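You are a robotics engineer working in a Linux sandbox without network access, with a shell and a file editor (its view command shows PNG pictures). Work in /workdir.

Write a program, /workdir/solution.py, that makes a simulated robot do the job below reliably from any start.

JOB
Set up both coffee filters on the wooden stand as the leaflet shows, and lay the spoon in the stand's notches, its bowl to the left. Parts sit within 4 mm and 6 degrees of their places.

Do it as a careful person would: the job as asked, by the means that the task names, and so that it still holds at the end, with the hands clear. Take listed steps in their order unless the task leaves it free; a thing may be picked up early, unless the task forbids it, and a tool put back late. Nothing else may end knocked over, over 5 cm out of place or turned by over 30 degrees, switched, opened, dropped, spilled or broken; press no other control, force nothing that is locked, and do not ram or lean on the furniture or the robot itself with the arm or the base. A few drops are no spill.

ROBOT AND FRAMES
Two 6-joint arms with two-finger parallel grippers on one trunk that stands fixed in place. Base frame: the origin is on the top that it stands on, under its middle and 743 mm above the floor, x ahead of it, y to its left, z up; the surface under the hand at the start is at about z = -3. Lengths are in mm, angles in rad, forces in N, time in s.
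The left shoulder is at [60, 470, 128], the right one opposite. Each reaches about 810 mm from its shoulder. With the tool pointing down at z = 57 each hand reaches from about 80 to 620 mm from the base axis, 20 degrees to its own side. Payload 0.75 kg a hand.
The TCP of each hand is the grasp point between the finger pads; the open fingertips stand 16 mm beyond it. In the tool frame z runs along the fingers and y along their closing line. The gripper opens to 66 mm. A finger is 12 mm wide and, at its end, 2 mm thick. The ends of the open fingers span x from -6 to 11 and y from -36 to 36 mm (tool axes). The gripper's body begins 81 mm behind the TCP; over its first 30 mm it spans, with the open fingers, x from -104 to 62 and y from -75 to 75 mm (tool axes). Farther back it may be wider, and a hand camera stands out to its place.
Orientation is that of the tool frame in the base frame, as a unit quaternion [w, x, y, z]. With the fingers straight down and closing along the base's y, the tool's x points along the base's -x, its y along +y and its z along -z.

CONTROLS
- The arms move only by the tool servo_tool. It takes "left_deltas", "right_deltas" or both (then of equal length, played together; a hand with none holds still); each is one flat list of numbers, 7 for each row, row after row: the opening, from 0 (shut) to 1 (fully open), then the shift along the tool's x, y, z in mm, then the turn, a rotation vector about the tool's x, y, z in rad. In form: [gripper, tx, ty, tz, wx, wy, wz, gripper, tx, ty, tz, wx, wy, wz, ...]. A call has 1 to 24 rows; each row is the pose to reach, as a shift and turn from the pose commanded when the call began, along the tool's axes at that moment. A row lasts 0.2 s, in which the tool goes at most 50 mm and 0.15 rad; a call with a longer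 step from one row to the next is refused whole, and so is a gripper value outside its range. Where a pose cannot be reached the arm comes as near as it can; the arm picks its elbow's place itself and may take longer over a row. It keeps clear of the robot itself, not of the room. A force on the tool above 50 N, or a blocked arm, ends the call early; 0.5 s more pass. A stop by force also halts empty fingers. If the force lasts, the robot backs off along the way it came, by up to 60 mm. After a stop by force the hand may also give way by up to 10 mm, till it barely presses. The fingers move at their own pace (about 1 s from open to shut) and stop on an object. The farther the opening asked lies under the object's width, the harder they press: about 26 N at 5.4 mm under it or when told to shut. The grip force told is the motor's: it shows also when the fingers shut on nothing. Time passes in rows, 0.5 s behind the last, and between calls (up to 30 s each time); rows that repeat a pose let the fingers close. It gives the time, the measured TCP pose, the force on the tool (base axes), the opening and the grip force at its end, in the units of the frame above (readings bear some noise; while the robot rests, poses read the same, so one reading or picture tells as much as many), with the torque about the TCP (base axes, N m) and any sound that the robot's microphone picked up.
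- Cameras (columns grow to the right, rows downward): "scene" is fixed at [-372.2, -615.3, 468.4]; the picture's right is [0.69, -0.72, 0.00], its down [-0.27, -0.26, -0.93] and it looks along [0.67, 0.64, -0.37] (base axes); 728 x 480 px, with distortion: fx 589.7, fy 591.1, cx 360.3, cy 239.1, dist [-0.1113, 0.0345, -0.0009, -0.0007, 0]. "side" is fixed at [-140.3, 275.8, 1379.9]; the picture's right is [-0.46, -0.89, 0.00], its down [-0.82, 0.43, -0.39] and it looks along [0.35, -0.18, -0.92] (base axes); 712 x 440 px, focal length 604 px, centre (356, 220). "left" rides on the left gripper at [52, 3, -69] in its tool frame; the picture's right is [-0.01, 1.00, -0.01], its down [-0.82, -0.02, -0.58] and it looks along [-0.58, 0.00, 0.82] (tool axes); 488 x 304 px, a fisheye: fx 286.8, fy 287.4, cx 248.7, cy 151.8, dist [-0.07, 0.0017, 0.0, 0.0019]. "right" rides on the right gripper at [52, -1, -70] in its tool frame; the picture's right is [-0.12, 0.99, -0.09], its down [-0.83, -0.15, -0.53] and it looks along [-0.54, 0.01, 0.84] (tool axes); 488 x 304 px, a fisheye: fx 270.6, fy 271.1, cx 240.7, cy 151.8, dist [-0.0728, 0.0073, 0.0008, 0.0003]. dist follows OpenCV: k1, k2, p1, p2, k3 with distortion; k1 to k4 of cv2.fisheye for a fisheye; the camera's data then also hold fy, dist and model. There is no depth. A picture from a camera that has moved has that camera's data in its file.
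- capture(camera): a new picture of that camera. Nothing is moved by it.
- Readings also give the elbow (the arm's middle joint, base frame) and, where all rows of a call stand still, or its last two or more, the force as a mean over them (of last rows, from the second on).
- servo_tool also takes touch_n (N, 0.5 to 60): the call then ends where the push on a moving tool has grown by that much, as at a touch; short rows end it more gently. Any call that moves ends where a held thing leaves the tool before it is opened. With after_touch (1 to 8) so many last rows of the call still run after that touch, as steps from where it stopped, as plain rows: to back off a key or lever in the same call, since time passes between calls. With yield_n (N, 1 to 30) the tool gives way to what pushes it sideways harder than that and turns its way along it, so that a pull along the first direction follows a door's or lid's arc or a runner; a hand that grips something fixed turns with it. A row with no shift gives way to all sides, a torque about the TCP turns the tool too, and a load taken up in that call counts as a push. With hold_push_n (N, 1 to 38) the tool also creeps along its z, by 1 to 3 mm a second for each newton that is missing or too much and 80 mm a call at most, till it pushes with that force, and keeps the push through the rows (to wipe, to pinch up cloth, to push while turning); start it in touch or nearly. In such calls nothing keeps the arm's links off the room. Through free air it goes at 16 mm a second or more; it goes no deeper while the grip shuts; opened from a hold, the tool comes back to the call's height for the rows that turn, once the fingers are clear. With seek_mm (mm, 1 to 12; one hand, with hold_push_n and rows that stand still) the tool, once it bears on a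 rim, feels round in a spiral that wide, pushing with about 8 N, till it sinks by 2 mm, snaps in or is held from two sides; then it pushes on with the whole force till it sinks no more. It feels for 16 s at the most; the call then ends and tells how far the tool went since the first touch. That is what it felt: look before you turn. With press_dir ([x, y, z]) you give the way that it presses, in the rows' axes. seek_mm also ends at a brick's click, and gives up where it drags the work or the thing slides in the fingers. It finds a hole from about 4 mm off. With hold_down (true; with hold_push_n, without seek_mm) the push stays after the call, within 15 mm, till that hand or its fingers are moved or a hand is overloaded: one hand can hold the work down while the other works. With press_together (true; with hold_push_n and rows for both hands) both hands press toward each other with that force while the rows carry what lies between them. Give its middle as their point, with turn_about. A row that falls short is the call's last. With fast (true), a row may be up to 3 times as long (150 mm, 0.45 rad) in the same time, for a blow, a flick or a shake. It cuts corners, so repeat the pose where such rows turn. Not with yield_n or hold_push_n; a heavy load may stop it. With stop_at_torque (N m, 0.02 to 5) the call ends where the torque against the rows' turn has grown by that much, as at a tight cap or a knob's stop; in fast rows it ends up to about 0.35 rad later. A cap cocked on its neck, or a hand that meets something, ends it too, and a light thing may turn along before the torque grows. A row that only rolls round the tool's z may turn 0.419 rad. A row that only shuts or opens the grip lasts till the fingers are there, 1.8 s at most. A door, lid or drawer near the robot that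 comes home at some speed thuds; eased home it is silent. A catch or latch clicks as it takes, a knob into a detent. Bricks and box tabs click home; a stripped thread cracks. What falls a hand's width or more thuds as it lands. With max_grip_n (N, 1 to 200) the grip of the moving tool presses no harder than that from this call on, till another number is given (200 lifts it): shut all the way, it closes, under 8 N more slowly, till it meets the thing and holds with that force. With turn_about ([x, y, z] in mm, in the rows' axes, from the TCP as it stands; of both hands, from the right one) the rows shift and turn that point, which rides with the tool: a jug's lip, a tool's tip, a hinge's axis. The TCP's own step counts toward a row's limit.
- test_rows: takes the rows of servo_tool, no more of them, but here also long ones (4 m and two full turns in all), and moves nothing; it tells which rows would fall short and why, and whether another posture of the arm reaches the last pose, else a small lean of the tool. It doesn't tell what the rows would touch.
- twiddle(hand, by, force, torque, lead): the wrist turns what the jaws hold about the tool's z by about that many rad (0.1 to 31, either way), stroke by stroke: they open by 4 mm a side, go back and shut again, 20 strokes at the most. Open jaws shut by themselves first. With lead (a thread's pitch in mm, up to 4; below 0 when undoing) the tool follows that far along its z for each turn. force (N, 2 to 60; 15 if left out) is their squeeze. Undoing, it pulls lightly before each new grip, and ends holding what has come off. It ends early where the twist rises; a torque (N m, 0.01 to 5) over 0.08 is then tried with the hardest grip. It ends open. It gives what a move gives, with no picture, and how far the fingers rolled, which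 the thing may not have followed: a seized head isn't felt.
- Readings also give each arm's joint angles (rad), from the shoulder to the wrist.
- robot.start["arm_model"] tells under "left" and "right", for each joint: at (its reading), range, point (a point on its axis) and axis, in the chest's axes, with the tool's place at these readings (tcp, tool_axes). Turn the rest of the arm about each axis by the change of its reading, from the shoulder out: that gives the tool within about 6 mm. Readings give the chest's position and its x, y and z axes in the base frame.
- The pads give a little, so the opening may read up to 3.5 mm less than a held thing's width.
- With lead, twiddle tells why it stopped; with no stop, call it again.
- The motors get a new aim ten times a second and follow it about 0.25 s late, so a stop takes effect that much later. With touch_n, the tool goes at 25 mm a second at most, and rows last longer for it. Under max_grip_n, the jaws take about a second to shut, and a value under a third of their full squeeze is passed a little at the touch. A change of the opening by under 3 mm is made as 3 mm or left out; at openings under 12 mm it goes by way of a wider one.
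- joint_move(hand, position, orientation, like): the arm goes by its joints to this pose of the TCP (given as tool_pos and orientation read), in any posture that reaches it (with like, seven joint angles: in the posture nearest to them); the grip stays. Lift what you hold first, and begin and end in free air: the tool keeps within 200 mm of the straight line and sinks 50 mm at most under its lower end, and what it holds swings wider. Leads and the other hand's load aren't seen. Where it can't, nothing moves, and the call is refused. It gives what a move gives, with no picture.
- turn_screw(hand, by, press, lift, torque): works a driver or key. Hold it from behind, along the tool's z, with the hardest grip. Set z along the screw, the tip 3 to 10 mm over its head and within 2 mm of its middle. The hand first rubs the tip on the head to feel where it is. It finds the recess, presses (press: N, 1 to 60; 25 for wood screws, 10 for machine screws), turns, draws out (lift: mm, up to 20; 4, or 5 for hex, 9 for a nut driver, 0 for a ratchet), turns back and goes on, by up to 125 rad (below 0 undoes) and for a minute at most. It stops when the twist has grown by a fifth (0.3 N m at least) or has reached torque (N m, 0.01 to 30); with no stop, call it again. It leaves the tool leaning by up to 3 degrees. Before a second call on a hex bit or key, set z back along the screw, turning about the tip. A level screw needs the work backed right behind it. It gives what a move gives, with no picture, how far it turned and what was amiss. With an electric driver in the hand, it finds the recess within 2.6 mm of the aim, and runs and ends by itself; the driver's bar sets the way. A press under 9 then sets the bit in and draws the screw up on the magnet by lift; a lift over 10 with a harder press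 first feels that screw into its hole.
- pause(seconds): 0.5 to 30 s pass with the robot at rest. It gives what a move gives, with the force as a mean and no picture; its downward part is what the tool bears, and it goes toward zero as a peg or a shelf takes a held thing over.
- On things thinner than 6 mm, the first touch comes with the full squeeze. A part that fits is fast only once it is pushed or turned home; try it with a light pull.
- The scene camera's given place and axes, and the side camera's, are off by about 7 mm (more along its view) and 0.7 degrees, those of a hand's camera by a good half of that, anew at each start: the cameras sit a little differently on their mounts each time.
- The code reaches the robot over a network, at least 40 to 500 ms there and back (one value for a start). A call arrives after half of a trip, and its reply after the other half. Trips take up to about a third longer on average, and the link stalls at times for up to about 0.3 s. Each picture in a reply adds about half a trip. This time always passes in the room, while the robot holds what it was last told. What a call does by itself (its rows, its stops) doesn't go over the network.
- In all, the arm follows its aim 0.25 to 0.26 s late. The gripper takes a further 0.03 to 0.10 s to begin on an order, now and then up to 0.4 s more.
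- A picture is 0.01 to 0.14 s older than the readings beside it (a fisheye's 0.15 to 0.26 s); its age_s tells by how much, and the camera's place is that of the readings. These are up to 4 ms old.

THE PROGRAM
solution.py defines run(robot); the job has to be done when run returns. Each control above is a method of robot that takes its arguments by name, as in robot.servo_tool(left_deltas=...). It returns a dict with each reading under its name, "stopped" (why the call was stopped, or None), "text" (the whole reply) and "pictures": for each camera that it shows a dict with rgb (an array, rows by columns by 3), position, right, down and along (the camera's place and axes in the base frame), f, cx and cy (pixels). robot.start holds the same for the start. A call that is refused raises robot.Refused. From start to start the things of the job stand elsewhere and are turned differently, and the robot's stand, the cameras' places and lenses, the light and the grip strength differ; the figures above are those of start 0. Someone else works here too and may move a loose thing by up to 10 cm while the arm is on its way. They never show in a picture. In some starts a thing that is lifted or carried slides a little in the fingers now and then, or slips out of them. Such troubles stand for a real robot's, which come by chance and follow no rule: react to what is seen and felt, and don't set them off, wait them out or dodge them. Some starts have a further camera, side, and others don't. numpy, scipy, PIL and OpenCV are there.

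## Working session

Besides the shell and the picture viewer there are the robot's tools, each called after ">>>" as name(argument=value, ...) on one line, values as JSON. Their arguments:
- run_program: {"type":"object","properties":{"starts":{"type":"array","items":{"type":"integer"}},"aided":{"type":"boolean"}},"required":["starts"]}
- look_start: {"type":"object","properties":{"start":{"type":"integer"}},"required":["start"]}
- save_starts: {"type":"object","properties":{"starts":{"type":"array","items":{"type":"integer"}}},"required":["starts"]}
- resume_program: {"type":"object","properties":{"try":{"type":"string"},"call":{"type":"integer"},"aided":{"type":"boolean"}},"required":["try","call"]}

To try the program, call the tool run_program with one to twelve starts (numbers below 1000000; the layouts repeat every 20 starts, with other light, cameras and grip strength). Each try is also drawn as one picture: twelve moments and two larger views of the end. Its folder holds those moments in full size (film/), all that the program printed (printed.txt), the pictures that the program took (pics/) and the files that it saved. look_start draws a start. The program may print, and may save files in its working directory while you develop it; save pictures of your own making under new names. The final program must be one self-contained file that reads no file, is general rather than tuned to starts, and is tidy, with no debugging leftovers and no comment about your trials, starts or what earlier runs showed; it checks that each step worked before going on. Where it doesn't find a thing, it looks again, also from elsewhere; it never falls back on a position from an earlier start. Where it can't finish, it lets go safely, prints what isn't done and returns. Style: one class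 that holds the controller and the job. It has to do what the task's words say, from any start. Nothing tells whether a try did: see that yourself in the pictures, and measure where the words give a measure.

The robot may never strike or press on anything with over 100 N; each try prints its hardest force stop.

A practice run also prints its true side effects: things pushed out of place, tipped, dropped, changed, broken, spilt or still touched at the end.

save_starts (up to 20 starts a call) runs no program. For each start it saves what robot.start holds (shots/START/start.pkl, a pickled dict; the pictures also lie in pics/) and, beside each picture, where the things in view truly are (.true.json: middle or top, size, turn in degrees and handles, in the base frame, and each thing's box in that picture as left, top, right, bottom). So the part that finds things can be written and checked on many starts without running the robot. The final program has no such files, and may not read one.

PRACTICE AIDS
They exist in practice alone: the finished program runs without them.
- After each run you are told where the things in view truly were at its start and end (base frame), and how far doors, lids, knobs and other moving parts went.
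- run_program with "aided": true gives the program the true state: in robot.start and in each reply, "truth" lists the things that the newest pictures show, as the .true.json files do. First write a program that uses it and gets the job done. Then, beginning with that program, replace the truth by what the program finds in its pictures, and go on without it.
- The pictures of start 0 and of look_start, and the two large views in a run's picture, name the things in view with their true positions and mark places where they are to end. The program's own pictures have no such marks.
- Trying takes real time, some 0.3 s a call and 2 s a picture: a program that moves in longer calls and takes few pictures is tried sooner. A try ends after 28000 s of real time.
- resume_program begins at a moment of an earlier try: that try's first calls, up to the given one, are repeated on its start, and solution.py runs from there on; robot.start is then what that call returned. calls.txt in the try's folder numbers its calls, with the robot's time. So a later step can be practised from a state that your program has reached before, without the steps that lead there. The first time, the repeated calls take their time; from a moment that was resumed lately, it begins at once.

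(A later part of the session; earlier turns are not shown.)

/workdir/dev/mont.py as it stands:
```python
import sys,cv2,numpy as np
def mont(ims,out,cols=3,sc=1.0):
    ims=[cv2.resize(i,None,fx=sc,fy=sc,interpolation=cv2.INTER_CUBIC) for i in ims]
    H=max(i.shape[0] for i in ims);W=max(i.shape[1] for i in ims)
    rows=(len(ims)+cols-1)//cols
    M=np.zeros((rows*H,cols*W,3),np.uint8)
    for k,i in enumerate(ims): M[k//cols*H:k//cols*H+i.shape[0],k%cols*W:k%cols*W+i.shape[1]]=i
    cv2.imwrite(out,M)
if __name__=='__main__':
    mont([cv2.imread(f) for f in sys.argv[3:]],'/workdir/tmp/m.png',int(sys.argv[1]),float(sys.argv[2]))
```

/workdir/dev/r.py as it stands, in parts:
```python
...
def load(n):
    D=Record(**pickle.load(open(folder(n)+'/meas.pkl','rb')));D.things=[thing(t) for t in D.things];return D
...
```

>>> run_program(starts=[100,101,102,103,104,105,106,107,108,109,110,111], aided=false)

```text
start 100: the program ran to its end; ended at 2022 s after 1168 calls; force stops 0; side effects: none; picture: runs/034_start100/film.png
truly, at the start (base frame, mm): wooden coffee stand middle [324.0, 5.0, 19.0], turned -93.0 degrees; coffee glass middle [142.0, 311.0, 36.0], turned -18.0 degrees; filter plate middle [380.0, 204.0, 16.0], turned 145.0 degrees; filter cup middle [311.0, 311.0, 34.0], turned 113.0 degrees; coffee press disc middle [442.0, 418.0, 13.0], turned -1.0 degrees; filter lid middle [226.0, 145.0, 19.0], turned -26.0 degrees; coffee glass middle [523.0, -280.0, 32.0], turned -49.0 degrees; filter plate middle [195.0, -355.0, 8.0], turned -16.0 degrees; filter cup middle [222.0, -236.0, 34.0], turned -4.0 degrees; coffee press disc middle [128.0, -249.0, 20.0], turned 174.0 degrees; filter lid middle [104.0, -159.0, 9.0],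 turned -45.0 degrees; coffee spoon middle [208.0, 7.0, 24.0], turned -94.0 degrees; white board middle [286.0, 7.0, 2.0], turned -93.0 degrees; coffee set leaflet middle [545.0, 9.0, 130.0], turned -95.0 degrees; spoon rest middle [206.0, -20.0, 16.0], turned -94.0 degrees
truly, at the end (base frame, mm): wooden coffee stand middle [324.0, 5.0, 19.0], turned -93.0 degrees; coffee glass middle [345.0, 59.0, 52.0], turned -61.0 degrees; filter plate middle [345.0, 58.0, 91.0], turned 142.0 degrees; filter cup middle [345.0, 57.0, 118.0], turned 99.0 degrees; coffee press disc middle [346.0, 57.0, 125.0], turned 0.0 degrees; filter lid middle [346.0, 57.0, 152.0], turned -24.0 degrees; coffee glass middle [337.0, -51.0, 52.0], turned -54.0 degrees; filter plate middle [338.0, -51.0, 91.0], turned -21.0 degrees; filter cup middle [340.0, -51.0, 118.0], turned -1.0 degrees; coffee press disc middle [340.0, -50.0, 125.0], turned 78.0 degrees; filter lid middle [340.0, -50.0, 152.0], turned -47.0 degrees; coffee spoon middle [279.0, 10.0, 29.0], turned -93.0 degrees; light switch rocker middle [701.0, 504.0, 500.0], turned to 7.0 degrees (shut -7.0, open 7.0)
truly, parts that move: light switch rocker turns from -7 (shut) to 7 (open) degrees: 7 at the start, 7 to 7 on the way, 7 at the end
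Trouble: the cup was not where it should be.
Trouble: the cup was not where it should be.
Trouble: the cup does not sit right.
Trouble: the press disc does not sit right.
calls 1168 pics 176 clock 2022 real 1942 cpu 119

start 101: the program ran to its end; ended at 6375 s after 3076 calls; force stops 0; side effects: none; picture: runs/034_start101/film.png
truly, at the start (base frame, mm): wooden coffee stand middle [330.0, -71.0, 11.0], turned -92.0 degrees; coffee glass middle [395.0, 168.0, 34.0], turned -86.0 degrees; filter plate middle [333.0, 278.0, 1.0], turned 10.0 degrees; filter cup middle [124.0, 141.0, 16.0], turned -113.0 degrees; coffee press disc middle [0.0, 99.0, 5.0], turned -138.0 degrees; filter lid middle [278.0, 168.0, 12.0], turned -50.0 degrees; coffee glass middle [315.0, -325.0, 34.0], turned 53.0 degrees; filter plate middle [436.0, -397.0, 4.0], turned 17.0 degrees; filter cup middle [363.0, -249.0, 26.0], turned 29.0 degrees; coffee press disc middle [267.0, 96.0, 15.0], turned -132.0 degrees; filter lid middle [118.0, -280.0, 4.0], turned 92.0 degrees; coffee spoon middle [211.0, -71.0, 17.0], turned 90.0 degrees; white board middle [290.0, -70.0, -5.0], turned -92.0 degrees; spoon rest middle [211.0, -45.0, 9.0], turned 90.0 degrees; coffee set leaflet middle [545.0, -102.0, 123.0], turned -92.0 degrees
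truly, at the end (base frame, mm): wooden coffee stand middle [330.0, -71.0, 11.0], turned -92.0 degrees; coffee glass middle [349.0, -20.0, 43.0], turned -85.0 degrees; filter plate middle [333.0, 278.0, 1.0], turned 10.0 degrees; filter cup middle [124.0, 141.0, 16.0], turned -113.0 degrees; coffee press disc middle [0.0, 99.0, 5.0], turned -138.0 degrees; filter lid middle [278.0, 168.0, 12.0], turned -50.0 degrees; coffee glass middle [351.0, -754.0, 15.0], turned 120.0 degrees; filter plate middle [436.0, -397.0, 4.0], turned 17.0 degrees; filter cup middle [363.0, -249.0, 26.0], turned 29.0 degrees; coffee press disc middle [267.0, 96.0, 15.0], turned -132.0 degrees; filter lid middle [118.0, -280.0, 4.0], turned 92.0 degrees; coffee spoon middle [211.0, -71.0, 17.0], turned 90.0 degrees; light switch rocker middle [691.0, 438.0, 493.0], turned to 7.0 degrees (shut -7.0, open 7.0)
truly, parts that move: light switch rocker turns from -7 (shut) to 7 (open) degrees: 7 at the start, 7 to 7 on the way, 7 at the end
Trouble: the glass was not where it should be.
Trouble: no glass can be brought to its place.
Trouble: no glass can be brought to its place.
Trouble: no glass can be brought to its place.
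Trouble: no glass can be brought to its place.
Trouble: no glass can be brought to its place.
Trouble: no glass can be brought to its place.
Trouble: no glass can be brought to its place.
Not done: the glass on the right.
Not done: the plate on the left.
Not done: the plate on the right.
Not done: the cup on the left.
Not done: the cup on the right.
Not done: the press disc on the left.
Not done: the press disc on the right.
Not done: the lid on the left.
Not done: the lid on the right.
Not done: the spoon in the notches.
calls 3076 pics 908 clock 6374 real 4950 cpu 820

start 102: the program ran to its end; ended at 2971 s after 1518 calls; force stops 0; side effects: none; picture: runs/034_start102/film.png
truly, at the start (base frame, mm): wooden coffee stand middle [404.0, 35.0, 19.0], turned -99.0 degrees; coffee glass middle [371.0, 246.0, 45.0], turned -41.0 degrees; filter plate middle [495.0, 383.0, 8.0], turned -68.0 degrees; filter cup middle [230.0, 274.0, 33.0], turned 27.0 degrees; coffee press disc middle [177.0, 368.0, 14.0], turned 125.0 degrees; filter lid middle [388.0, 381.0, 15.0], turned -105.0 degrees; coffee glass middle [180.0, -71.0, 35.0], turned 121.0 degrees; filter plate middle [393.0, -342.0, 7.0], turned 141.0 degrees; filter cup middle [295.0, -122.0, 36.0], turned -121.0 degrees; coffee press disc middle [214.0, -340.0, 14.0], turned 163.0 degrees; filter lid middle [166.0, -191.0, 10.0], turned 9.0 degrees; coffee spoon middle [280.0, 54.0, 25.0], turned 86.0 degrees; spoon rest middle [282.0, 83.0, 16.0], turned 86.0 degrees; white board middle [360.0, 41.0, 1.0], turned -94.0 degrees; coffee set leaflet middle [608.0, 10.0, 129.0], turned -94.0 degrees
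truly, at the end (base frame, mm): wooden coffee stand middle [404.0, 34.0, 19.0], turned -99.0 degrees; coffee glass middle [433.0, 90.0, 55.0], turned -37.0 degrees; filter plate middle [433.0, 90.0, 98.0], turned -168.0 degrees; filter cup middle [434.0, 90.0, 127.0], turned 91.0 degrees; coffee press disc middle [434.0, 89.0, 135.0], turned -63.0 degrees; filter lid middle [433.0, 89.0, 164.0], turned 155.0 degrees; coffee glass middle [414.0, -27.0, 55.0], turned 126.0 degrees; filter plate middle [413.0, -28.0, 98.0], turned 149.0 degrees; filter cup middle [413.0, -28.0, 127.0], turned -115.0 degrees; coffee press disc middle [413.0, -28.0, 135.0], turned 43.0 degrees; filter lid middle [413.0, -29.0, 164.0], turned -26.0 degrees; coffee spoon middle [356.0, 44.0, 31.0], turned -99.0 degrees
truly, parts that move: light switch rocker turns from -7 (shut) to 7 (open) degrees: 7 at the start, 7 to 7 on the way, 7 at the end; red gift box left lid wing turns from 90 (shut) to 0 (open) degrees: 0 at the start, 0 to 0 on the way, 0 at the end; red gift box left inner wall turns from 90 (shut) to 0 (open) degrees: -0 at the start, -0 to -0 on the way, -0 at the end; red gift box left wall top turns from 90 (shut) to 0 (open) degrees: -0 at the start, -0 to -0 on the way, -0 at the end
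Trouble: the cup was not where it should be.
Trouble: the cup was not where it should be.
calls 1518 pics 263 clock 2970 real 2554 cpu 143

start 103: the program ran to its end; ended at 1924 s after 993 calls; force stops 0; side effects: none; picture: runs/034_start103/film.png
truly, at the start (base frame, mm): wooden coffee stand middle [380.0, -6.0, 13.0], turned -87.0 degrees; coffee glass middle [441.0, 177.0, 38.0], turned 32.0 degrees; filter plate middle [477.0, 298.0, 7.0], turned 113.0 degrees; filter cup middle [367.0, 169.0, 29.0], turned 25.0 degrees; coffee press disc middle [182.0, 331.0, 14.0], turned -86.0 degrees; filter lid middle [192.0, 102.0, 10.0], turned 8.0 degrees; coffee glass middle [209.0, -367.0, 33.0], turned 145.0 degrees; filter plate middle [428.0, -186.0, 10.0], turned 7.0 degrees; filter cup middle [264.0, -146.0, 29.0], turned 36.0 degrees; coffee press disc middle [329.0, -394.0, 7.0], turned -104.0 degrees; filter lid middle [196.0, -268.0, 8.0], turned 6.0 degrees; coffee spoon middle [257.0, -11.0, 19.0], turned 93.0 degrees; white board middle [344.0, -6.0, -5.0], turned -87.0 degrees; spoon rest middle [255.0, 18.0, 10.0], turned 93.0 degrees; coffee set leaflet middle [608.0, 17.0, 123.0], turned -85.0 degrees
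truly, at the end (base frame, mm): wooden coffee stand middle [381.0, -6.0, 13.0], turned -87.0 degrees; coffee glass middle [395.0, 54.0, 48.0], turned 36.0 degrees; filter plate middle [394.0, 54.0, 90.0], turned 162.0 degrees; filter cup middle [395.0, 53.0, 119.0], turned 27.0 degrees; coffee press disc middle [397.0, 53.0, 127.0], turned 99.0 degrees; filter lid middle [397.0, 53.0, 156.0], turned 101.0 degrees; coffee glass middle [403.0, -64.0, 48.0], turned -91.0 degrees; filter plate middle [403.0, -64.0, 90.0], turned 72.0 degrees; filter cup middle [405.0, -64.0, 119.0], turned 40.0 degrees; coffee press disc middle [404.0, -63.0, 127.0], turned -100.0 degrees; filter lid middle [405.0, -63.0, 156.0], turned -79.0 degrees; coffee spoon middle [331.0, -6.0, 24.0], turned -87.0 degrees
truly, parts that move: light switch rocker turns from -7 (shut) to 7 (open) degrees: 7 at the start, 7 to 7 on the way, 7 at the end; red gift box left inner wall turns from 90 (shut) to 0 (open) degrees: -0 at the start, -0 to -0 on the way, -0 at the end
calls 993 pics 134 clock 1924 real 1900 cpu 96

start 104: the program ran to its end; ended at 1620 s after 948 calls; force stops 0; side effects: none; picture: runs/034_start104/film.png
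truly, at the start (base frame, mm): wooden coffee stand middle [236.0, -31.0, 18.0], turned -97.0 degrees; coffee glass middle [186.0, 206.0, 43.0], turned -9.0 degrees; filter plate middle [201.0, 361.0, 6.0], turned -179.0 degrees; filter cup middle [272.0, 270.0, 34.0], turned -155.0 degrees; coffee press disc middle [80.0, 139.0, 22.0], turned 35.0 degrees; filter lid middle [31.0, 246.0, 9.0], turned -149.0 degrees; coffee glass middle [249.0, -199.0, 43.0], turned 15.0 degrees; filter plate middle [221.0, -329.0, 15.0], turned 32.0 degrees; filter cup middle [131.0, -186.0, 34.0], turned -56.0 degrees; coffee press disc middle [31.0, -219.0, 17.0], turned 70.0 degrees; filter lid middle [57.0, -319.0, 18.0], turned 57.0 degrees; coffee spoon middle [112.0, -4.0, 24.0], turned -101.0 degrees; coffee set leaflet middle [455.0, 14.0, 129.0], turned -95.0 degrees; white board middle [189.0, -26.0, 1.0], turned -93.0 degrees; spoon rest middle [107.0, -32.0, 15.0], turned -101.0 degrees
truly, at the end (base frame, mm): wooden coffee stand middle [237.0, -30.0, 18.0], turned -97.0 degrees; coffee glass middle [263.0, 27.0, 53.0], turned -16.0 degrees; filter plate middle [262.0, 27.0, 94.0], turned 85.0 degrees; filter cup middle [262.0, 26.0, 122.0], turned -161.0 degrees; coffee press disc middle [262.0, 25.0, 129.0], turned 28.0 degrees; filter lid middle [262.0, 25.0, 158.0], turned -155.0 degrees; coffee glass middle [248.0, -90.0, 53.0], turned -7.0 degrees; filter plate middle [248.0, -90.0, 94.0], turned 81.0 degrees; filter cup middle [249.0, -89.0, 122.0], turned -62.0 degrees; coffee press disc middle [248.0, -89.0, 129.0], turned -28.0 degrees; filter lid middle [249.0, -90.0, 158.0], turned 50.0 degrees; coffee spoon middle [189.0, -22.0, 29.0], turned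 -97.0 degrees; light switch rocker middle [600.0, 484.0, 499.0], turned to 7.0 degrees (shut -7.0, open 7.0)
truly, parts that move: light switch rocker turns from -7 (shut) to 7 (open) degrees: 7 at the start, 7 to 7 on the way, 7 at the end
Trouble: the glass was not where it should be.
calls 948 pics 140 clock 1620 real 1664 cpu 102

start 105: the program ran to its end; ended at 1989 s after 1133 calls; force stops 0; side effects: none; picture: runs/034_start105/film.png
truly, at the start (base frame, mm): wooden coffee stand middle [333.0, -26.0, 14.0], turned -85.0 degrees; coffee glass middle [336.0, 243.0, 37.0], turned 1.0 degrees; filter plate middle [403.0, 330.0, 7.0], turned -11.0 degrees; filter cup middle [237.0, 220.0, 29.0], turned -34.0 degrees; coffee press disc middle [128.0, -76.0, 8.0], turned 80.0 degrees; filter lid middle [254.0, 324.0, 10.0], turned -157.0 degrees; coffee glass middle [350.0, -488.0, 27.0], turned -139.0 degrees; filter plate middle [439.0, -339.0, 10.0], turned 106.0 degrees; filter cup middle [268.0, -212.0, 29.0], turned -119.0 degrees; coffee press disc middle [329.0, -297.0, 18.0], turned 11.0 degrees; filter lid middle [183.0, -264.0, 15.0], turned -90.0 degrees; coffee spoon middle [215.0, -25.0, 20.0], turned 80.0 degrees; white board middle [291.0, -17.0, -2.0], turned -89.0 degrees; spoon rest middle [220.0, 0.0, 12.0], turned 80.0 degrees; coffee set leaflet middle [549.0, -39.0, 126.0], turned -89.0 degrees
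truly, at the end (base frame, mm): wooden coffee stand middle [333.0, -26.0, 14.0], turned -85.0 degrees; coffee glass middle [345.0, 26.0, 46.0], turned 5.0 degrees; filter plate middle [345.0, 27.0, 83.0], turned -129.0 degrees; filter cup middle [345.0, 26.0, 109.0], turned -34.0 degrees; coffee press disc middle [345.0, 26.0, 116.0], turned 82.0 degrees; filter lid middle [345.0, 26.0, 141.0], turned 119.0 degrees; coffee glass middle [354.0, -78.0, 46.0], turned -135.0 degrees; filter plate middle [355.0, -79.0, 83.0], turned 170.0 degrees; filter cup middle [356.0, -77.0, 109.0], turned -114.0 degrees; coffee press disc middle [356.0, -77.0, 116.0], turned 16.0 degrees; filter lid middle [356.0, -77.0, 141.0], turned -87.0 degrees; coffee spoon middle [290.0, -27.0, 25.0], turned -85.0 degrees
truly, parts that move: red gift box left lid wing turns from 90 (shut) to 0 (open) degrees: 0 at the start, 0 to 0 on the way, 0 at the end; light switch rocker turns from -7 (shut) to 7 (open) degrees: 7 at the start, 7 to 7 on the way, 7 at the end
Trouble: the cup does not sit right.
Trouble: the cup does not sit right.
calls 1133 pics 151 clock 1989 real 1981 cpu 109

start 106: the program ran to its end; ended at 1526 s after 987 calls; force stops 0; side effects: none; picture: runs/034_start106/film.png
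truly, at the start (base frame, mm): wooden coffee stand middle [353.0, -46.0, 18.0], turned -89.0 degrees; coffee glass middle [221.0, 128.0, 42.0], turned -16.0 degrees; filter plate middle [438.0, 257.0, 12.0], turned -122.0 degrees; filter cup middle [260.0, 317.0, 25.0], turned 44.0 degrees; coffee press disc middle [352.0, 107.0, 22.0], turned 99.0 degrees; filter lid middle [166.0, 296.0, 9.0], turned 127.0 degrees; coffee glass middle [352.0, -260.0, 42.0], turned 60.0 degrees; filter plate middle [399.0, -410.0, 7.0], turned -99.0 degrees; filter cup middle [157.0, -330.0, 25.0], turned -106.0 degrees; coffee press disc middle [120.0, -224.0, 12.0], turned -68.0 degrees; filter lid middle [269.0, -430.0, 9.0], turned 31.0 degrees; coffee spoon middle [231.0, -53.0, 24.0], turned 100.0 degrees; white board middle [312.0, -55.0, 0.0], turned -86.0 degrees; spoon rest middle [227.0, -24.0, 15.0], turned 100.0 degrees; coffee set leaflet middle [561.0, -39.0, 128.0], turned -86.0 degrees
truly, at the end (base frame, mm): wooden coffee stand middle [353.0, -46.0, 18.0], turned -89.0 degrees; coffee glass middle [371.0, 13.0, 53.0], turned -16.0 degrees; filter plate middle [371.0, 13.0, 94.0], turned -171.0 degrees; filter cup middle [371.0, 13.0, 122.0], turned 46.0 degrees; coffee press disc middle [371.0, 13.0, 130.0], turned 100.0 degrees; filter lid middle [371.0, 12.0, 158.0], turned -19.0 degrees; coffee glass middle [374.0, -102.0, 53.0], turned 63.0 degrees; filter plate middle [373.0, -103.0, 94.0], turned -93.0 degrees; filter cup middle [374.0, -102.0, 122.0], turned -104.0 degrees; coffee press disc middle [374.0, -102.0, 130.0], turned -66.0 degrees; filter lid middle [374.0, -102.0, 158.0], turned 35.0 degrees; coffee spoon middle [304.0, -44.0, 29.0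], turned -89.0 degrees; light switch rocker middle [664.0, 488.0, 498.0], turned to 7.0 degrees (shut -7.0, open 7.0)
truly, parts that move: light switch rocker turns from -7 (shut) to 7 (open) degrees: 7 at the start, 7 to 7 on the way, 7 at the end
calls 987 pics 129 clock 1526 real 1638 cpu 103

start 107: the program ran to its end; ended at 2097 s after 1056 calls; force stops 0; side effects: none; picture: runs/034_start107/film.png
truly, at the start (base frame, mm): wooden coffee stand middle [367.0, 3.0, 14.0], turned -93.0 degrees; coffee glass middle [363.0, 273.0, 39.0], turned -2.0 degrees; filter plate middle [467.0, 289.0, 11.0], turned 75.0 degrees; filter cup middle [256.0, 397.0, 21.0], turned 142.0 degrees; coffee press disc middle [128.0, 112.0, 8.0], turned 45.0 degrees; filter lid middle [223.0, 309.0, 14.0], turned -45.0 degrees; coffee glass middle [509.0, -319.0, 29.0], turned 71.0 degrees; filter plate middle [157.0, -174.0, 8.0], turned 179.0 degrees; filter cup middle [216.0, -331.0, 26.0], turned 11.0 degrees; coffee press disc middle [164.0, -30.0, 14.0], turned 111.0 degrees; filter lid middle [314.0, -317.0, 14.0], turned 11.0 degrees; coffee spoon middle [240.0, 24.0, 20.0], turned 86.0 degrees; white board middle [319.0, 8.0, -4.0], turned -95.0 degrees; spoon rest middle [242.0, 53.0, 11.0], turned 86.0 degrees; coffee set leaflet middle [577.0, -36.0, 124.0], turned -93.0 degrees
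truly, at the end (base frame, mm): wooden coffee stand middle [367.0, 3.0, 14.0], turned -93.0 degrees; coffee glass middle [390.0, 59.0, 49.0], turned -7.0 degrees; filter plate middle [389.0, 60.0, 91.0], turned 72.0 degrees; filter cup middle [389.0, 61.0, 119.0], turned 137.0 degrees; coffee press disc middle [390.0, 60.0, 127.0], turned 41.0 degrees; filter lid middle [389.0, 61.0, 156.0], turned -49.0 degrees; coffee glass middle [382.0, -57.0, 49.0], turned 67.0 degrees; filter plate middle [382.0, -57.0, 91.0], turned 64.0 degrees; filter cup middle [383.0, -58.0, 119.0], turned 54.0 degrees; coffee press disc middle [384.0, -59.0, 127.0], turned 18.0 degrees; filter lid middle [383.0, -59.0, 156.0], turned 7.0 degrees; coffee spoon middle [318.0, 9.0, 25.0], turned -93.0 degrees
truly, parts that move: light switch rocker turns from -7 (shut) to 7 (open) degrees: 7 at the start, 7 to 7 on the way, 7 at the end
Trouble: the cup does not sit right.
calls 1056 pics 139 clock 2096 real 1978 cpu 96

start 108: the program ran to its end; ended at 1855 s after 1055 calls; force stops 0; side effects: none; picture: runs/034_start108/film.png
truly, at the start (base frame, mm): wooden coffee stand middle [398.0, 88.0, 13.0], turned -82.0 degrees; coffee glass middle [411.0, 260.0, 37.0], turned -80.0 degrees; filter plate middle [380.0, 354.0, 11.0], turned 54.0 degrees; filter cup middle [177.0, 376.0, 25.0], turned 44.0 degrees; coffee press disc middle [195.0, 460.0, 7.0], turned -83.0 degrees; filter lid middle [279.0, 248.0, 14.0], turned -79.0 degrees; coffee glass middle [399.0, -344.0, 27.0], turned -179.0 degrees; filter plate middle [509.0, -260.0, 8.0], turned -16.0 degrees; filter cup middle [169.0, -100.0, 19.0], turned -54.0 degrees; coffee press disc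 middle [464.0, -168.0, 17.0], turned 137.0 degrees; filter lid middle [296.0, -123.0, 14.0], turned 124.0 degrees; coffee spoon middle [270.0, 73.0, 19.0], turned -79.0 degrees; white board middle [348.0, 78.0, -4.0], turned -87.0 degrees; spoon rest middle [274.0, 52.0, 11.0], turned -80.0 degrees; coffee set leaflet middle [595.0, 133.0, 124.0], turned -86.0 degrees; red gift box left lid wing middle [281.0, -763.0, -7.0], turned to 0.0 degrees (shut 90.0, open 0.0)
truly, at the end (base frame, mm): wooden coffee stand middle [397.0, 89.0, 13.0], turned -83.0 degrees; coffee glass middle [408.0, 147.0, 47.0], turned -75.0 degrees; filter plate middle [408.0, 146.0, 86.0], turned 50.0 degrees; filter cup middle [408.0, 145.0, 113.0], turned -39.0 degrees; coffee press disc middle [408.0, 145.0, 120.0], turned -46.0 degrees; filter lid middle [408.0, 144.0, 147.0], turned -41.0 degrees; coffee glass middle [422.0, 37.0, 47.0], turned -142.0 degrees; filter plate middle [422.0, 36.0, 86.0], turned 26.0 degrees; filter cup middle [424.0, 36.0, 113.0], turned -17.0 degrees; coffee press disc middle [423.0, 35.0, 120.0], turned 160.0 degrees; filter lid middle [423.0, 36.0, 147.0], turned 149.0 degrees; coffee spoon middle [349.0, 87.0, 24.0], turned -83.0 degrees; red gift box left lid wing middle [281.0, -763.0, -7.0], turned to 0.0 degrees (shut 90.0, open 0.0); red gift box left inner wall middle [121.0, -688.0, -7.0], turned to -0.0 degrees (shut 90.0, open 0.0); red gift box left back ear middle [202.0, -760.0, -7.0], turned to 0.0 degrees (shut 90.0, open 0.0); red gift box left wall top middle [123.0, -720.0, -7.0], turned to -0.0 degrees (shut 90.0, open 0.0)
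truly, parts that move: red gift box left lid wing turns from 90 (shut) to 0 (open) degrees: 0 at the start, 0 to 0 on the way, 0 at the end; red gift box left inner wall turns from 90 (shut) to 0 (open) degrees: -0 at the start, -0 to -0 on the way, -0 at the end; red gift box left back ear turns from 90 (shut) to 0 (open) degrees: 0 at the start, 0 to 0 on the way, 0 at the end; red gift box left wall top turns from 90 (shut) to 0 (open) degrees: -0 at the start, -0 to -0 on the way, -0 at the end
Trouble: the lid does not sit right.
Trouble: the spoon does not sit right.
Trouble: the spoon does not sit right.
calls 1055 pics 161 clock 1855 real 1877 cpu 119

start 109: the program ran to its end; ended at 1904 s after 1164 calls; force stops 0; side effects: none; picture: runs/034_start109/film.png
truly, at the start (base frame, mm): wooden coffee stand middle [370.0, 87.0, 16.0], turned -93.0 degrees; coffee glass middle [436.0, 256.0, 39.0], turned 41.0 degrees; filter plate middle [436.0, 465.0, 4.0], turned 115.0 degrees; filter cup middle [300.0, 246.0, 31.0], turned 160.0 degrees; coffee press disc middle [312.0, 488.0, 10.0], turned -62.0 degrees; filter lid middle [155.0, 287.0, 7.0], turned 157.0 degrees; coffee glass middle [283.0, -129.0, 39.0], turned -21.0 degrees; filter plate middle [417.0, -244.0, 13.0], turned 99.0 degrees; filter cup middle [152.0, -93.0, 22.0], turned -164.0 degrees; coffee press disc middle [172.0, -201.0, 17.0], turned -82.0 degrees; filter lid middle [385.0, -92.0, 16.0], turned -144.0 degrees; coffee spoon middle [250.0, 100.0, 22.0], turned 86.0 degrees; white board middle [331.0, 88.0, -1.0], turned -93.0 degrees; spoon rest middle [252.0, 127.0, 13.0], turned 86.0 degrees; coffee set leaflet middle [591.0, 90.0, 127.0], turned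 -93.0 degrees
truly, at the end (base frame, mm): wooden coffee stand middle [370.0, 86.0, 16.0], turned -93.0 degrees; coffee glass middle [390.0, 140.0, 49.0], turned 37.0 degrees; filter plate middle [389.0, 140.0, 87.0], turned 109.0 degrees; filter cup middle [390.0, 140.0, 113.0], turned 157.0 degrees; coffee press disc middle [390.0, 139.0, 120.0], turned -64.0 degrees; filter lid middle [391.0, 140.0, 147.0], turned 154.0 degrees; coffee glass middle [384.0, 33.0, 49.0], turned -24.0 degrees; filter plate middle [385.0, 32.0, 87.0], turned 96.0 degrees; filter cup middle [386.0, 33.0, 113.0], turned -167.0 degrees; coffee press disc middle [385.0, 33.0, 120.0], turned -162.0 degrees; filter lid middle [385.0, 32.0, 147.0], turned -148.0 degrees; coffee spoon middle [326.0, 91.0, 27.0], turned -93.0 degrees; gift box leaflet middle [442.0, -848.0, 127.0], turned -93.0 degrees; spoon rest middle [252.0, 127.0, 13.0], turned 86.0 degrees
truly, parts that move: red gift box left lid wing turns from 90 (shut) to 0 (open) degrees: 0 at the start, 0 to 0 on the way, 0 at the end
Trouble: the glass does not sit right.
Trouble: the press disc was not where it should be.
Trouble: the lid does not sit right.
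calls 1164 pics 172 clock 1904 real 1889 cpu 125

start 110: the program ran to its end; ended at 2237 s after 1260 calls; force stops 0; side effects: none; picture: runs/034_start110/film.png
truly, at the start (base frame, mm): wooden coffee stand middle [402.0, -61.0, 17.0], turned 84.0 degrees; coffee glass middle [314.0, 271.0, 39.0], turned 175.0 degrees; filter plate middle [373.0, 386.0, 6.0], turned -34.0 degrees; filter cup middle [318.0, 167.0, 32.0], turned -17.0 degrees; coffee press disc middle [124.0, 223.0, 11.0], turned 69.0 degrees; filter lid middle [220.0, 267.0, 17.0], turned -167.0 degrees; coffee glass middle [497.0, -241.0, 39.0], turned 153.0 degrees; filter plate middle [313.0, -352.0, 14.0], turned -116.0 degrees; filter cup middle [243.0, -235.0, 32.0], turned -9.0 degrees; coffee press disc middle [376.0, 95.0, 20.0], turned -35.0 degrees; filter lid middle [462.0, -367.0, 8.0], turned -176.0 degrees; coffee spoon middle [250.0, -9.0, 22.0], turned 96.0 degrees; spoon rest middle [248.0, 17.0, 14.0], turned 96.0 degrees; white board middle [339.0, 0.0, 1.0], turned -84.0 degrees; coffee set leaflet middle [597.0, 69.0, 129.0], turned -85.0 degrees
truly, at the end (base frame, mm): wooden coffee stand middle [366.0, -59.0, 17.0], turned -96.0 degrees; coffee glass middle [387.0, -10.0, 48.0], turned 155.0 degrees; filter plate middle [387.0, -9.0, 85.0], turned -114.0 degrees; filter cup middle [386.0, -9.0, 110.0], turned -24.0 degrees; coffee press disc middle [377.0, -112.0, 117.0], turned 19.0 degrees; filter lid middle [385.0, -9.0, 142.0], turned -172.0 degrees; coffee glass middle [377.0, -112.0, 48.0], turned 148.0 degrees; filter plate middle [377.0, -111.0, 85.0], turned -123.0 degrees; filter cup middle [377.0, -112.0, 110.0], turned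 -16.0 degrees; coffee press disc middle [387.0, -10.0, 117.0], turned -41.0 degrees; filter lid middle [377.0, -112.0, 142.0], turned 179.0 degrees; coffee spoon middle [322.0, -51.0, 27.0], turned -96.0 degrees; light switch rocker middle [667.0, 558.0, 499.0], turned to 7.0 degrees (shut -7.0, open 7.0)
truly, parts that move: light switch rocker turns from -7 (shut) to 7 (open) degrees: 7 at the start, 7 to 7 on the way, 7 at the end; red gift box left inner wall turns from 90 (shut) to 0 (open) degrees: -0 at the start, -0 to -0 on the way, -0 at the end
Trouble: the press disc does not sit right.
Trouble: the lid does not sit right.
Trouble: the lid does not sit right.
calls 1260 pics 174 clock 2236 real 2149 cpu 117

start 111: the program ran to its end; ended at 1799 s after 1104 calls; force stops 0; side effects: none; picture: runs/034_start111/film.png
truly, at the start (base frame, mm): wooden coffee stand middle [365.0, 75.0, 16.0], turned -84.0 degrees; coffee glass middle [304.0, 299.0, 40.0], turned -116.0 degrees; filter plate middle [386.0, 388.0, 14.0], turned 6.0 degrees; filter cup middle [181.0, 302.0, 32.0], turned 161.0 degrees; coffee press disc middle [183.0, 24.0, 16.0], turned -83.0 degrees; filter lid middle [257.0, 380.0, 17.0], turned -48.0 degrees; coffee glass middle [406.0, -77.0, 40.0], turned -59.0 degrees; filter plate middle [452.0, -239.0, 14.0], turned 66.0 degrees; filter cup middle [283.0, -83.0, 32.0], turned 107.0 degrees; coffee press disc middle [162.0, -82.0, 11.0], turned -122.0 degrees; filter lid middle [305.0, -279.0, 14.0], turned 175.0 degrees; coffee spoon middle [248.0, 75.0, 22.0], turned 82.0 degrees; spoon rest middle [251.0, 102.0, 14.0], turned 82.0 degrees; white board middle [327.0, 77.0, -1.0], turned -86.0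 degrees; coffee set leaflet middle [582.0, 87.0, 127.0], turned -83.0 degrees
truly, at the end (base frame, mm): wooden coffee stand middle [365.0, 75.0, 16.0], turned -84.0 degrees; coffee glass middle [376.0, 132.0, 50.0], turned -124.0 degrees; filter plate middle [376.0, 132.0, 89.0], turned 11.0 degrees; filter cup middle [377.0, 131.0, 116.0], turned 167.0 degrees; coffee press disc middle [378.0, 132.0, 123.0], turned 74.0 degrees; filter lid middle [377.0, 131.0, 150.0], turned -42.0 degrees; coffee glass middle [388.0, 20.0, 50.0], turned -52.0 degrees; filter plate middle [388.0, 20.0, 89.0], turned 65.0 degrees; filter cup middle [389.0, 21.0, 116.0], turned 112.0 degrees; coffee press disc middle [390.0, 21.0, 123.0], turned -118.0 degrees; filter lid middle [389.0, 20.0, 150.0], turned -48.0 degrees; coffee spoon middle [319.0, 72.0, 27.0], turned -84.0 degrees; red gift box left lid wing middle [277.0, -766.0, -4.0], turned to 0.0 degrees (shut 90.0, open 0.0); red gift box left inner wall middle [115.0, -694.0, -4.0], turned to -0.0 degrees (shut 90.0, open 0.0); light switch rocker middle [670.0, 626.0, 498.0], turned to 7.0 degrees (shut -7.0, open 7.0); red gift box left back ear middle [198.0, -764.0, -4.0], turned to 0.0 degrees (shut 90.0, open 0.0)
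truly, parts that move: red gift box left lid wing turns from 90 (shut) to 0 (open) degrees: 0 at the start, 0 to 0 on the way, 0 at the end; light switch rocker turns from -7 (shut) to 7 (open) degrees: 7 at the start, 7 to 7 on the way, 7 at the end; red gift box left inner wall turns from 90 (shut) to 0 (open) degrees: -0 at the start, -0 to -0 on the way, -0 at the end; red gift box left back ear turns from 90 (shut) to 0 (open) degrees: 0 at the start, 0 to 0 on the way, 0 at the end
Trouble: the lid does not sit right.
calls 1104 pics 142 clock 1799 real 1894 cpu 113
```

```bash
cd /workdir; cp -r src tmp/src_034; ls runs/034_start101; ls runs/034_start101/pics | tail -3; ls runs/034_start101/film | head -20; ./lg 34_101 100 620; cat dev/sc.py
```

```text
calls.txt
film
film.png
log.txt
meas.pkl
pics
printed.txt
solution.py
995_left.png
998_left.json
998_left.png
00_0s.png
01_104s.png
02_293s.png
03_604s.png
04_1024s.png
05_1560s.png
06_2370s.png
07_3072s.png
08_3782s.png
09_4415s.png
10_5460s.png
11_6375s.png
108 SURVEY stand [332.1 -70.8 -0.8] -92 s 0.929 like 1.02 li1.05 cu1.01 li1.00 pr0.99 cu0.97 pr0.90 pl0.90 sp0
116 meas stand [32, 33] like 1.09 d [-0.1 0.5 0.3] tilt 0.0>0.0
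116 PICK glass right [317.3 -324.1 -1.9] tilt 2 polar [29.3 300.2 67.9 0.7 1.1 1.3]
119 meas glass [34] like 1.02 d [-0.8 0.9 0.8] tilt 1.7>0.3
122 meas glass [34, 35] like 1.03 d [-0. -0.1 -0.1] tilt 0.3>0.2
130 creep 8 from [-0.3 1. -18.4] to [0.1 0.8 -0.2] j3 123
137 creep 7 from [0.1 0.8 -17.8] to [-0.3 0.2 -1.] j3 125
138 grip 0 -> 52.1 15.8 [0.3 0.5 -0.7]
139 lift 25 n1 went [-0.4 -0.3 25.1]
141 meas glass [36] like 0.85 d [0.2 0.6 -0.3] tilt 0.2>0.3
142 STOP stopped in row 17 (right hand): the held thing left the tool; the commanded pose is now the measured 
144 meas glass [37] like 0.53 d [-6.1 11.6 -0.2] tilt 0.8>30.7
146 grip 64 -> 64.4 0.0 [0. 0. 0.]
147 lift 37 n1 went [-2.4 -2.7 35.4]
378 FAIL set_up the glass was not where it should be
388 meas stand [107, 108] like 1.08 d [0.1 0.1 0.] tilt 0.0>0.0
from r import *
H={'glass':46,'plate':85.5,'cup':113,'press disc':120,'lid':147.5}
def score(T):
    S=next(t for t in T if t['name']==NAME['stand']);s=S['size'][0]/220;F=inv(pose(S['yaw']*DEG*Z,np.array(S['centre'])-12*s*Z));o=[]
    for k in list(H)+['spoon']:
        for t in T:
            if t['name']!=NAME[k]: continue
            p=transform(F,np.array([t['centre']]))[0]
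            g=np.array([-2.5,-47,22.5]) if k=='spoon' else np.r_[RECESSES[int(p[0]>0),:2],H[k]]
            o.append(f"{k.split()[-1][0]}{norm(p-s*g):.1f}"+(f"/t{t['tilt']}" if t.get('tilt') else '')+(f"/y{t['yaw']-S['yaw']:.0f}" if k=='spoon' else ''))
    return f's {s:.2f} '+' '.join(o)
if __name__=='__main__':
  for n in sys.argv[1:]:
    for f in sorted(glob.glob(f'/workdir/runs/{int(n):03d}_*')):
        D=load(n+'_'+f.split('start')[-1]);print(f[14:],score(D.end))
```

```bash
cd /workdir/dev && python - <<'E'
from r import *
D=load('34_101')
for t in D.trace:
    if 138<=t[0]<=147: print(t)
E
sed -n 140,146p ../runs/034_start101/calls.txt | cut -c1-200; python r.py 34_101 1 3 36 37 38 39 40 41; cd ..; for s in 100 102; do echo == $s; ./lg 34_$s 0 3000 | grep -B14 "FAIL" | grep -vE "creep|grip|lift" | head -60; done
```

```text
(138, 'right', 3, [318.1, -324.2, 70.9], [0.504, -0.049, 0.0, 2.182, 0.016, 1.023, -0.017], [2.8, 2.2, 7.5], 52.1, 15.8)
(139, 'right', 11, [317.6, -324.5, 96.0], [0.504, -0.098, 0.0, 2.142, 0.017, 1.103, -0.017], [2.1, 0.7, -8.4], 52.0, 15.1)
(140, 'right', 3, [317.6, -324.5, 96.0], [0.504, -0.098, 0.0, 2.142, 0.017, 1.103, -0.017], [1.6, 0.3, -8.9], 52.0, 15.3)
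(142, 'right', 20, [351.1, -176.7, 150.4], [0.787, 0.218, 0.0, 1.546, 0.005, 1.4, 0.297], [1.0, 2.0, 0.3], 23.5, 0.1)
(143, 'right', 3, [351.1, -176.7, 150.4], [0.787, 0.218, 0.0, 1.546, 0.005, 1.4, 0.297], [1.9, 1.0, 0.9], 0.0, 9.8)
(145, 'right', 2, [351.1, -176.8, 150.4], [0.787, 0.218, 0.0, 1.546, 0.005, 1.4, 0.297], [1.8, 1.9, -1.1], 0.0, 9.2)
(146, 'right', 3, [351.1, -176.8, 150.4], [0.787, 0.218, 0.0, 1.546, 0.005, 1.4, 0.297], [1.3, 1.5, -2.2], 64.4, 0.0)
(147, 'right', 15, [348.5, -179.6, 185.5], [0.785, 0.133, 0.0, 1.546, 0.007, 1.4, 0.297], [4.8, 6.0, -2.2], 64.4, 0.0)
140 286.7 s servo_tool
141 286.9 s capture
142 291.7 s servo_tool
143 293.0 s servo_tool
144 293.2 s capture
145 294.6 s servo_tool
146 296.7 s servo_tool
== 100
372 DONE plate [57.1 17.1 74.5] tilt 1.2 calls 74
372 PICK cup right [217.1 -233.1 4.5] tilt 0 polar [56.5 284.7 62.4 3.5 -0.1 -7.5]
376 meas cup [63] like 1.03 d [-0.4 0.2 2.2] tilt 0.5>0.6
379 meas cup [63, 64] like 0.96 d [-0.1 -0.1 0.3] tilt 0.6>0.4
397 meas cup [65] like 0.96 d [-1.1 0.6 0.4] tilt 0.6>0.9
398 STOP stopped in row 7 (right hand): the held thing left the tool; the commanded pose is now the measured o
400 meas cup [66] like 0.15 d [-2.1 -2.5 -2.9] tilt 1.1>9.7
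429 meas cup [72, 73] like 0.92 d [-0.5 0.3 3.1] tilt 1.6>0.1
429 FAIL set_up the cup was not where it should be
--
526 meas cup [85, 86] like 1.04 d [-0.1 -0.9 0.4] tilt 0.0>0.8
526 DONE cup [57.9 18. 85.4] tilt 0.8 calls 70
526 PICK cup left [303.2 312.8 3.3] tilt 1 polar [-32.6 289.6 61.2 32.7 -1.4 -7.1]
532 meas cup [87] like 1.11 d [-0.2 -0. 1.4] tilt 1.4>0.3
535 meas cup [87, 88] like 1.05 d [0.1 0.1 0.7] tilt 0.3>0.3
551 STOP stopped in row 8 (left hand): the held thing left the tool; the commanded pose is now the measured on
553 meas cup [89] like 0.74 d [1.8 2.6 -9.8] tilt 1.1>23.1
581 meas cup [95, 96] like 1.04 d [0.1 -0.1 1.3] tilt 1.1>0.7
581 FAIL pick the cup was not where it should be
--
630 meas cup [105] like 1.02 d [-0.2 0.5 0.5] tilt 0.5>0.7
634 meas cup [106] like 1.05 d [-0.1 -0. 0.1] tilt 0.7>0.8
634 meas stand [106] like 0.50 d [0.1 -0.3 -0.3] tilt 0.0>0.0
646 land 6 off [-0.5 -0.3 1.] [-4.1, 6.2, 0.4]
648 meas cup [107] like 1.05 d [-0.2 0. 0.2] tilt 2.1>2.2
648 LOWERED cup [-0.3 -0.4 0.8] tilt 2.2
651 placed off [-0.3 -0.3 0.8] polar [-55.6 494.7 182.2 52.9 -1.3 -8.6]
658 meas cup [108, 109] like 1.07 d [-0.1 -2.2 0.2] tilt 0.0>0.5
658 FAIL set_up the cup does not sit right
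--
782 meas disc [125] like 0.87 d [-0.3 0.1 0.5] tilt 0.9>1.3
787 meas disc [126] like 0.88 d [-1.2 0.5 -1.1] tilt 1.8>2.9
787 meas stand [126] like 0.00 d [0. 0. 0.] tilt 0.0>0.0
787 meas glass [126] like 0.00 d [0. 0. 0.] tilt 0.0>0.0
787 meas plate [126] like 1.05 d [1.8 -0.2 -0.7] tilt 0.6>0.6
823 land 21 off [0.1 -0.3 0.5] [-7.1, 11.1, 5.1]
825 meas disc [127] like 0.56 d [0.5 -0.9 -0.6] tilt 3.1>0.9
825 LOWERED disc [0.6 -0.3 0.] tilt 3.1
829 placed off [0.6 -0.3 0.] polar [-55.9 493.4 178.5 68.2 1.5 -8.]
836 meas disc [128, 129] like 0.99 d [-0. -1.4 1.] tilt 0.0>0.2
836 FAIL set_up the disc does not sit right
== 102
380 PICK cup right [291.5 -121.9 6.7] tilt 0 polar [56.3 415.3 68.8 3.6 0.1 -20.8]
384 meas cup [62] like 1.06 d [-0. 0.3 1.4] tilt 0.2>0.8
387 meas cup [62, 63] like 1.05 d [-0.1 -0. -0.1] tilt 0.8>0.7
406 meas cup [64] like 1.12 d [-0.1 -0.2 -0.2] tilt 2.8>3.0
407 STOP stopped in row 11 (right hand): the held thing left the tool; the commanded pose is now the measured 
407 SOUND heard thud
409 meas cup [65] like 0.27 d [3. 1.7 1.2] tilt 2.9>7.0
441 meas cup [71, 72] like 1.01 d [0.3 0.2 1.3] tilt 0.2>0.3
441 FAIL set_up the cup was not where it should be
--
571 meas plate [109, 110] like 1.03 d [-0.5 0.2 -0.] tilt 0.5>1.6
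571 PICK cup right [293.8 -118.5 8.2] tilt 0 polar [56.4 419.5 70.3 3.6 -0. -20.7]
578 meas cup [111] like 1.07 d [-0.4 0.3 -0.1] tilt 0.3>0.4
581 meas cup [111, 112] like 1.05 d [-0.2 -0.1 -0.2] tilt 0.4>0.5
600 meas cup [113] like 1.06 d [-1.2 0. -0.] tilt 2.8>3.1
601 STOP stopped in row 6 (right hand): the held thing left the tool; the commanded pose is now the measured o
603 meas cup [114] like 0.46 d [0.2 -9.5 -3.8] tilt 3.4>8.9
635 meas cup [120, 121] like 1.03 d [-0. 0.3 1.1] tilt 0.3>0.3
635 FAIL set_up the cup was not where it should be
```

View /workdir/runs/034_start101/film.png

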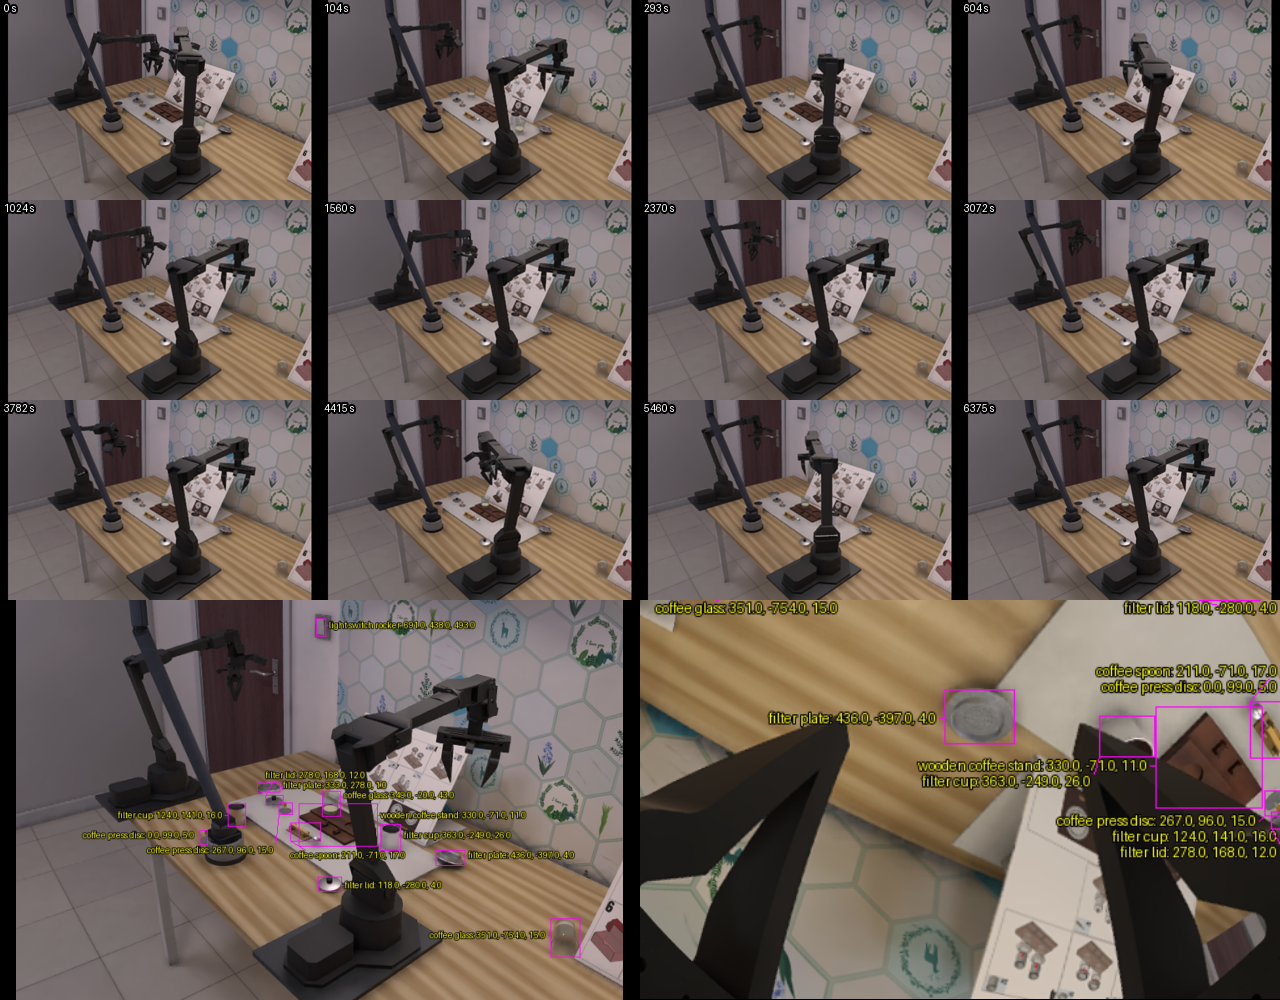

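```bash
cd /workdir && cat > dev/us.py <<'E'
# us.py < lines "start: sx sy sz yaw | 10 parts x y z (g p c d l g p c d l) | spoon x y z yaw"
import sys,json,glob,numpy as np
H=[46,85.5,113,120,147.5]
def size(n):
    for f in glob.glob(f'/workdir/shots/{n%20}/pics/*.true.json'):
        d=json.load(open(f)); d=d if isinstance(d,list) else d['things']
        for t in d:
            if 'coffee stand' in t['name']: return t['size'][0]/220
for L in sys.stdin:
    if not L.strip(): continue
    v=np.array(L.replace(':',' ').replace('|',' ').split(),float);n=int(v[0]);S=v[1:5];P=v[5:35].reshape(10,3);sp=v[35:39];s=size(n)
    a=np.radians(S[3]);R=np.array([[np.cos(a),np.sin(a),0],[-np.sin(a),np.cos(a),0],[0,0,1]]);loc=lambda p:R@(p-S[:3])+[0,0,12*s]
    e=[np.linalg.norm(loc(p)-s*np.array([56*np.sign(loc(p)[0]),18,H[i%5]])) for i,p in enumerate(P)]+[np.linalg.norm(loc(sp[:3])-s*np.array([-2.5,-47,22.5]))]
    print(n,'max %.1f |'%max(e),' '.join('%.1f'%x for x in e),'spoon yaw',sp[3]-S[3])
E
python dev/us.py <<'E'
100: 324 5 19 -93|345 59 52 345 58 91 345 57 118 346 57 125 346 57 152 337 -51 52 338 -51 91 340 -51 118 340 -50 125 340 -50 152|279 10 29 -93
102: 404 34 19 -99|433 90 55 433 90 98 434 90 127 434 89 135 433 89 164 414 -27 55 413 -28 98 413 -28 127 413 -28 135 413 -29 164|356 44 31 -99
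103: 381 -6 13 -87|395 54 48 394 54 90 395 53 119 397 53 127 397 53 156 403 -64 48 403 -64 90 405 -64 119 404 -63 127 405 -63 156|331 -6 24 -87
104: 237 -30 18 -97|263 27 53 262 27 94 262 26 122 262 25 129 262 25 158 248 -90 53 248 -90 94 249 -89 122 248 -89 129 249 -90 158|189 -22 29 -97
105: 333 -26 14 -85|345 26 46 345 27 83 345 26 109 345 26 116 345 26 141 354 -78 46 355 -79 83 356 -77 109 356 -77 116 356 -77 141|290 -27 25 -85
106: 353 -46 18 -89|371 13 53 371 13 94 371 13 122 371 13 130 371 12 158 374 -102 53 373 -103 94 374 -102 122 374 -102 130 374 -102 158|304 -44 29 -89
107: 367 3 14 -93|390 59 49 389 60 91 389 61 119 390 60 127 389 61 156 382 -57 49 382 -57 91 383 -58 119 384 -59 127 383 -59 156|318 9 25 -93
108: 397 89 13 -83|408 147 47 408 146 86 408 145 113 408 145 120 408 144 147 422 37 47 422 36 86 424 36 113 423 35 120 423 36 147|349 87 24 -83
109: 370 86 16 -93|390 140 49 389 140 87 390 140 113 390 139 120 391 140 147 384 33 49 385 32 87 386 33 113 385 33 120 385 32 147|326 91 27 -93
110: 366 -59 17 -96|387 -10 48 387 -9 85 386 -9 110 377 -112 117 385 -9 142 377 -112 48 377 -111 85 377 -112 110 387 -10 117 377 -112 142|322 -51 27 -96
111: 365 75 16 -84|376 132 50 376 132 89 377 131 116 378 132 123 377 131 150 388 20 50 388 20 89 389 21 116 390 21 123 389 20 150|319 72 27 -84
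E
echo; for f in runs/02[3-9]_*/log.txt runs/03*/log.txt; do n=$(grep -c "held thing left" $f); if [ $n -gt 0 ]; then echo $f $(grep -E "PICK|held thing left|HOOK DROP" $f | grep -B1 "held thing" | grep -v "^--" | awk '{print $1,$2,$3}' | tr '\n' ';'); fi; done; ls -d runs/02[3-9]_* runs/03* | wc -l
```

```text
100 max 2.5 | 0.6 1.1 2.0 2.5 2.5 1.8 0.8 1.3 1.5 1.5 1.0 spoon yaw 0.0
102 max 2.0 | 0.8 0.6 1.6 2.0 1.5 1.5 0.8 0.8 0.8 1.0 1.7 spoon yaw 0.0
103 max 3.1 | 2.2 3.1 2.5 1.3 1.3 1.0 0.9 2.1 1.5 2.3 0.2 spoon yaw 0.0
104 max 2.0 | 2.0 2.0 1.1 0.7 0.5 0.6 0.6 0.9 0.8 0.7 0.5 spoon yaw 0.0
105 max 2.1 | 2.0 1.0 2.0 2.0 2.0 1.1 2.1 1.5 1.6 1.6 1.8 spoon yaw 0.0
106 max 2.6 | 0.6 0.7 1.2 0.6 1.2 2.4 1.1 2.6 2.4 2.5 0.3 spoon yaw 0.0
107 max 2.9 | 1.9 0.5 0.8 1.2 0.6 1.1 0.9 1.7 2.9 2.6 0.8 spoon yaw 0.0
108 max 2.7 | 1.1 0.5 1.1 1.1 2.0 1.0 0.9 2.7 2.2 1.7 2.2 spoon yaw 0.0
109 max 2.4 | 1.1 1.5 1.1 0.2 1.4 1.9 1.0 2.4 1.9 1.0 1.4 spoon yaw 0.0
110 max 2.9 | 1.2 1.0 2.0 0.4 2.9 0.4 1.1 0.3 1.2 0.2 1.6 spoon yaw 0.0
111 max 1.8 | 1.0 1.0 1.1 1.1 1.1 1.8 1.8 0.8 1.6 1.8 1.0 spoon yaw 0.0

runs/023_start15/log.txt 693 PICK lid;730 STOP stopped;
runs/025_start9/log.txt 619 PICK press;654 STOP stopped;
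runs/027_start19/log.txt 753 PICK lid;780 STOP stopped;
runs/027_start27/log.txt 947 PICK lid;994 STOP stopped;
runs/029_start44/log.txt 117 PICK glass;142 STOP stopped;
runs/032_start72/log.txt 1238 PICK press;1277 STOP stopped;
runs/032_start76/log.txt 1191 PICK lid;1220 STOP stopped;
runs/034_start100/log.txt 372 PICK cup;398 STOP stopped;526 PICK cup;551 STOP stopped;
runs/034_start101/log.txt 116 PICK glass;142 STOP stopped;
runs/034_start102/log.txt 380 PICK cup;407 STOP stopped;571 PICK cup;601 STOP stopped;
runs/034_start109/log.txt 615 PICK press;670 STOP stopped;
83
```

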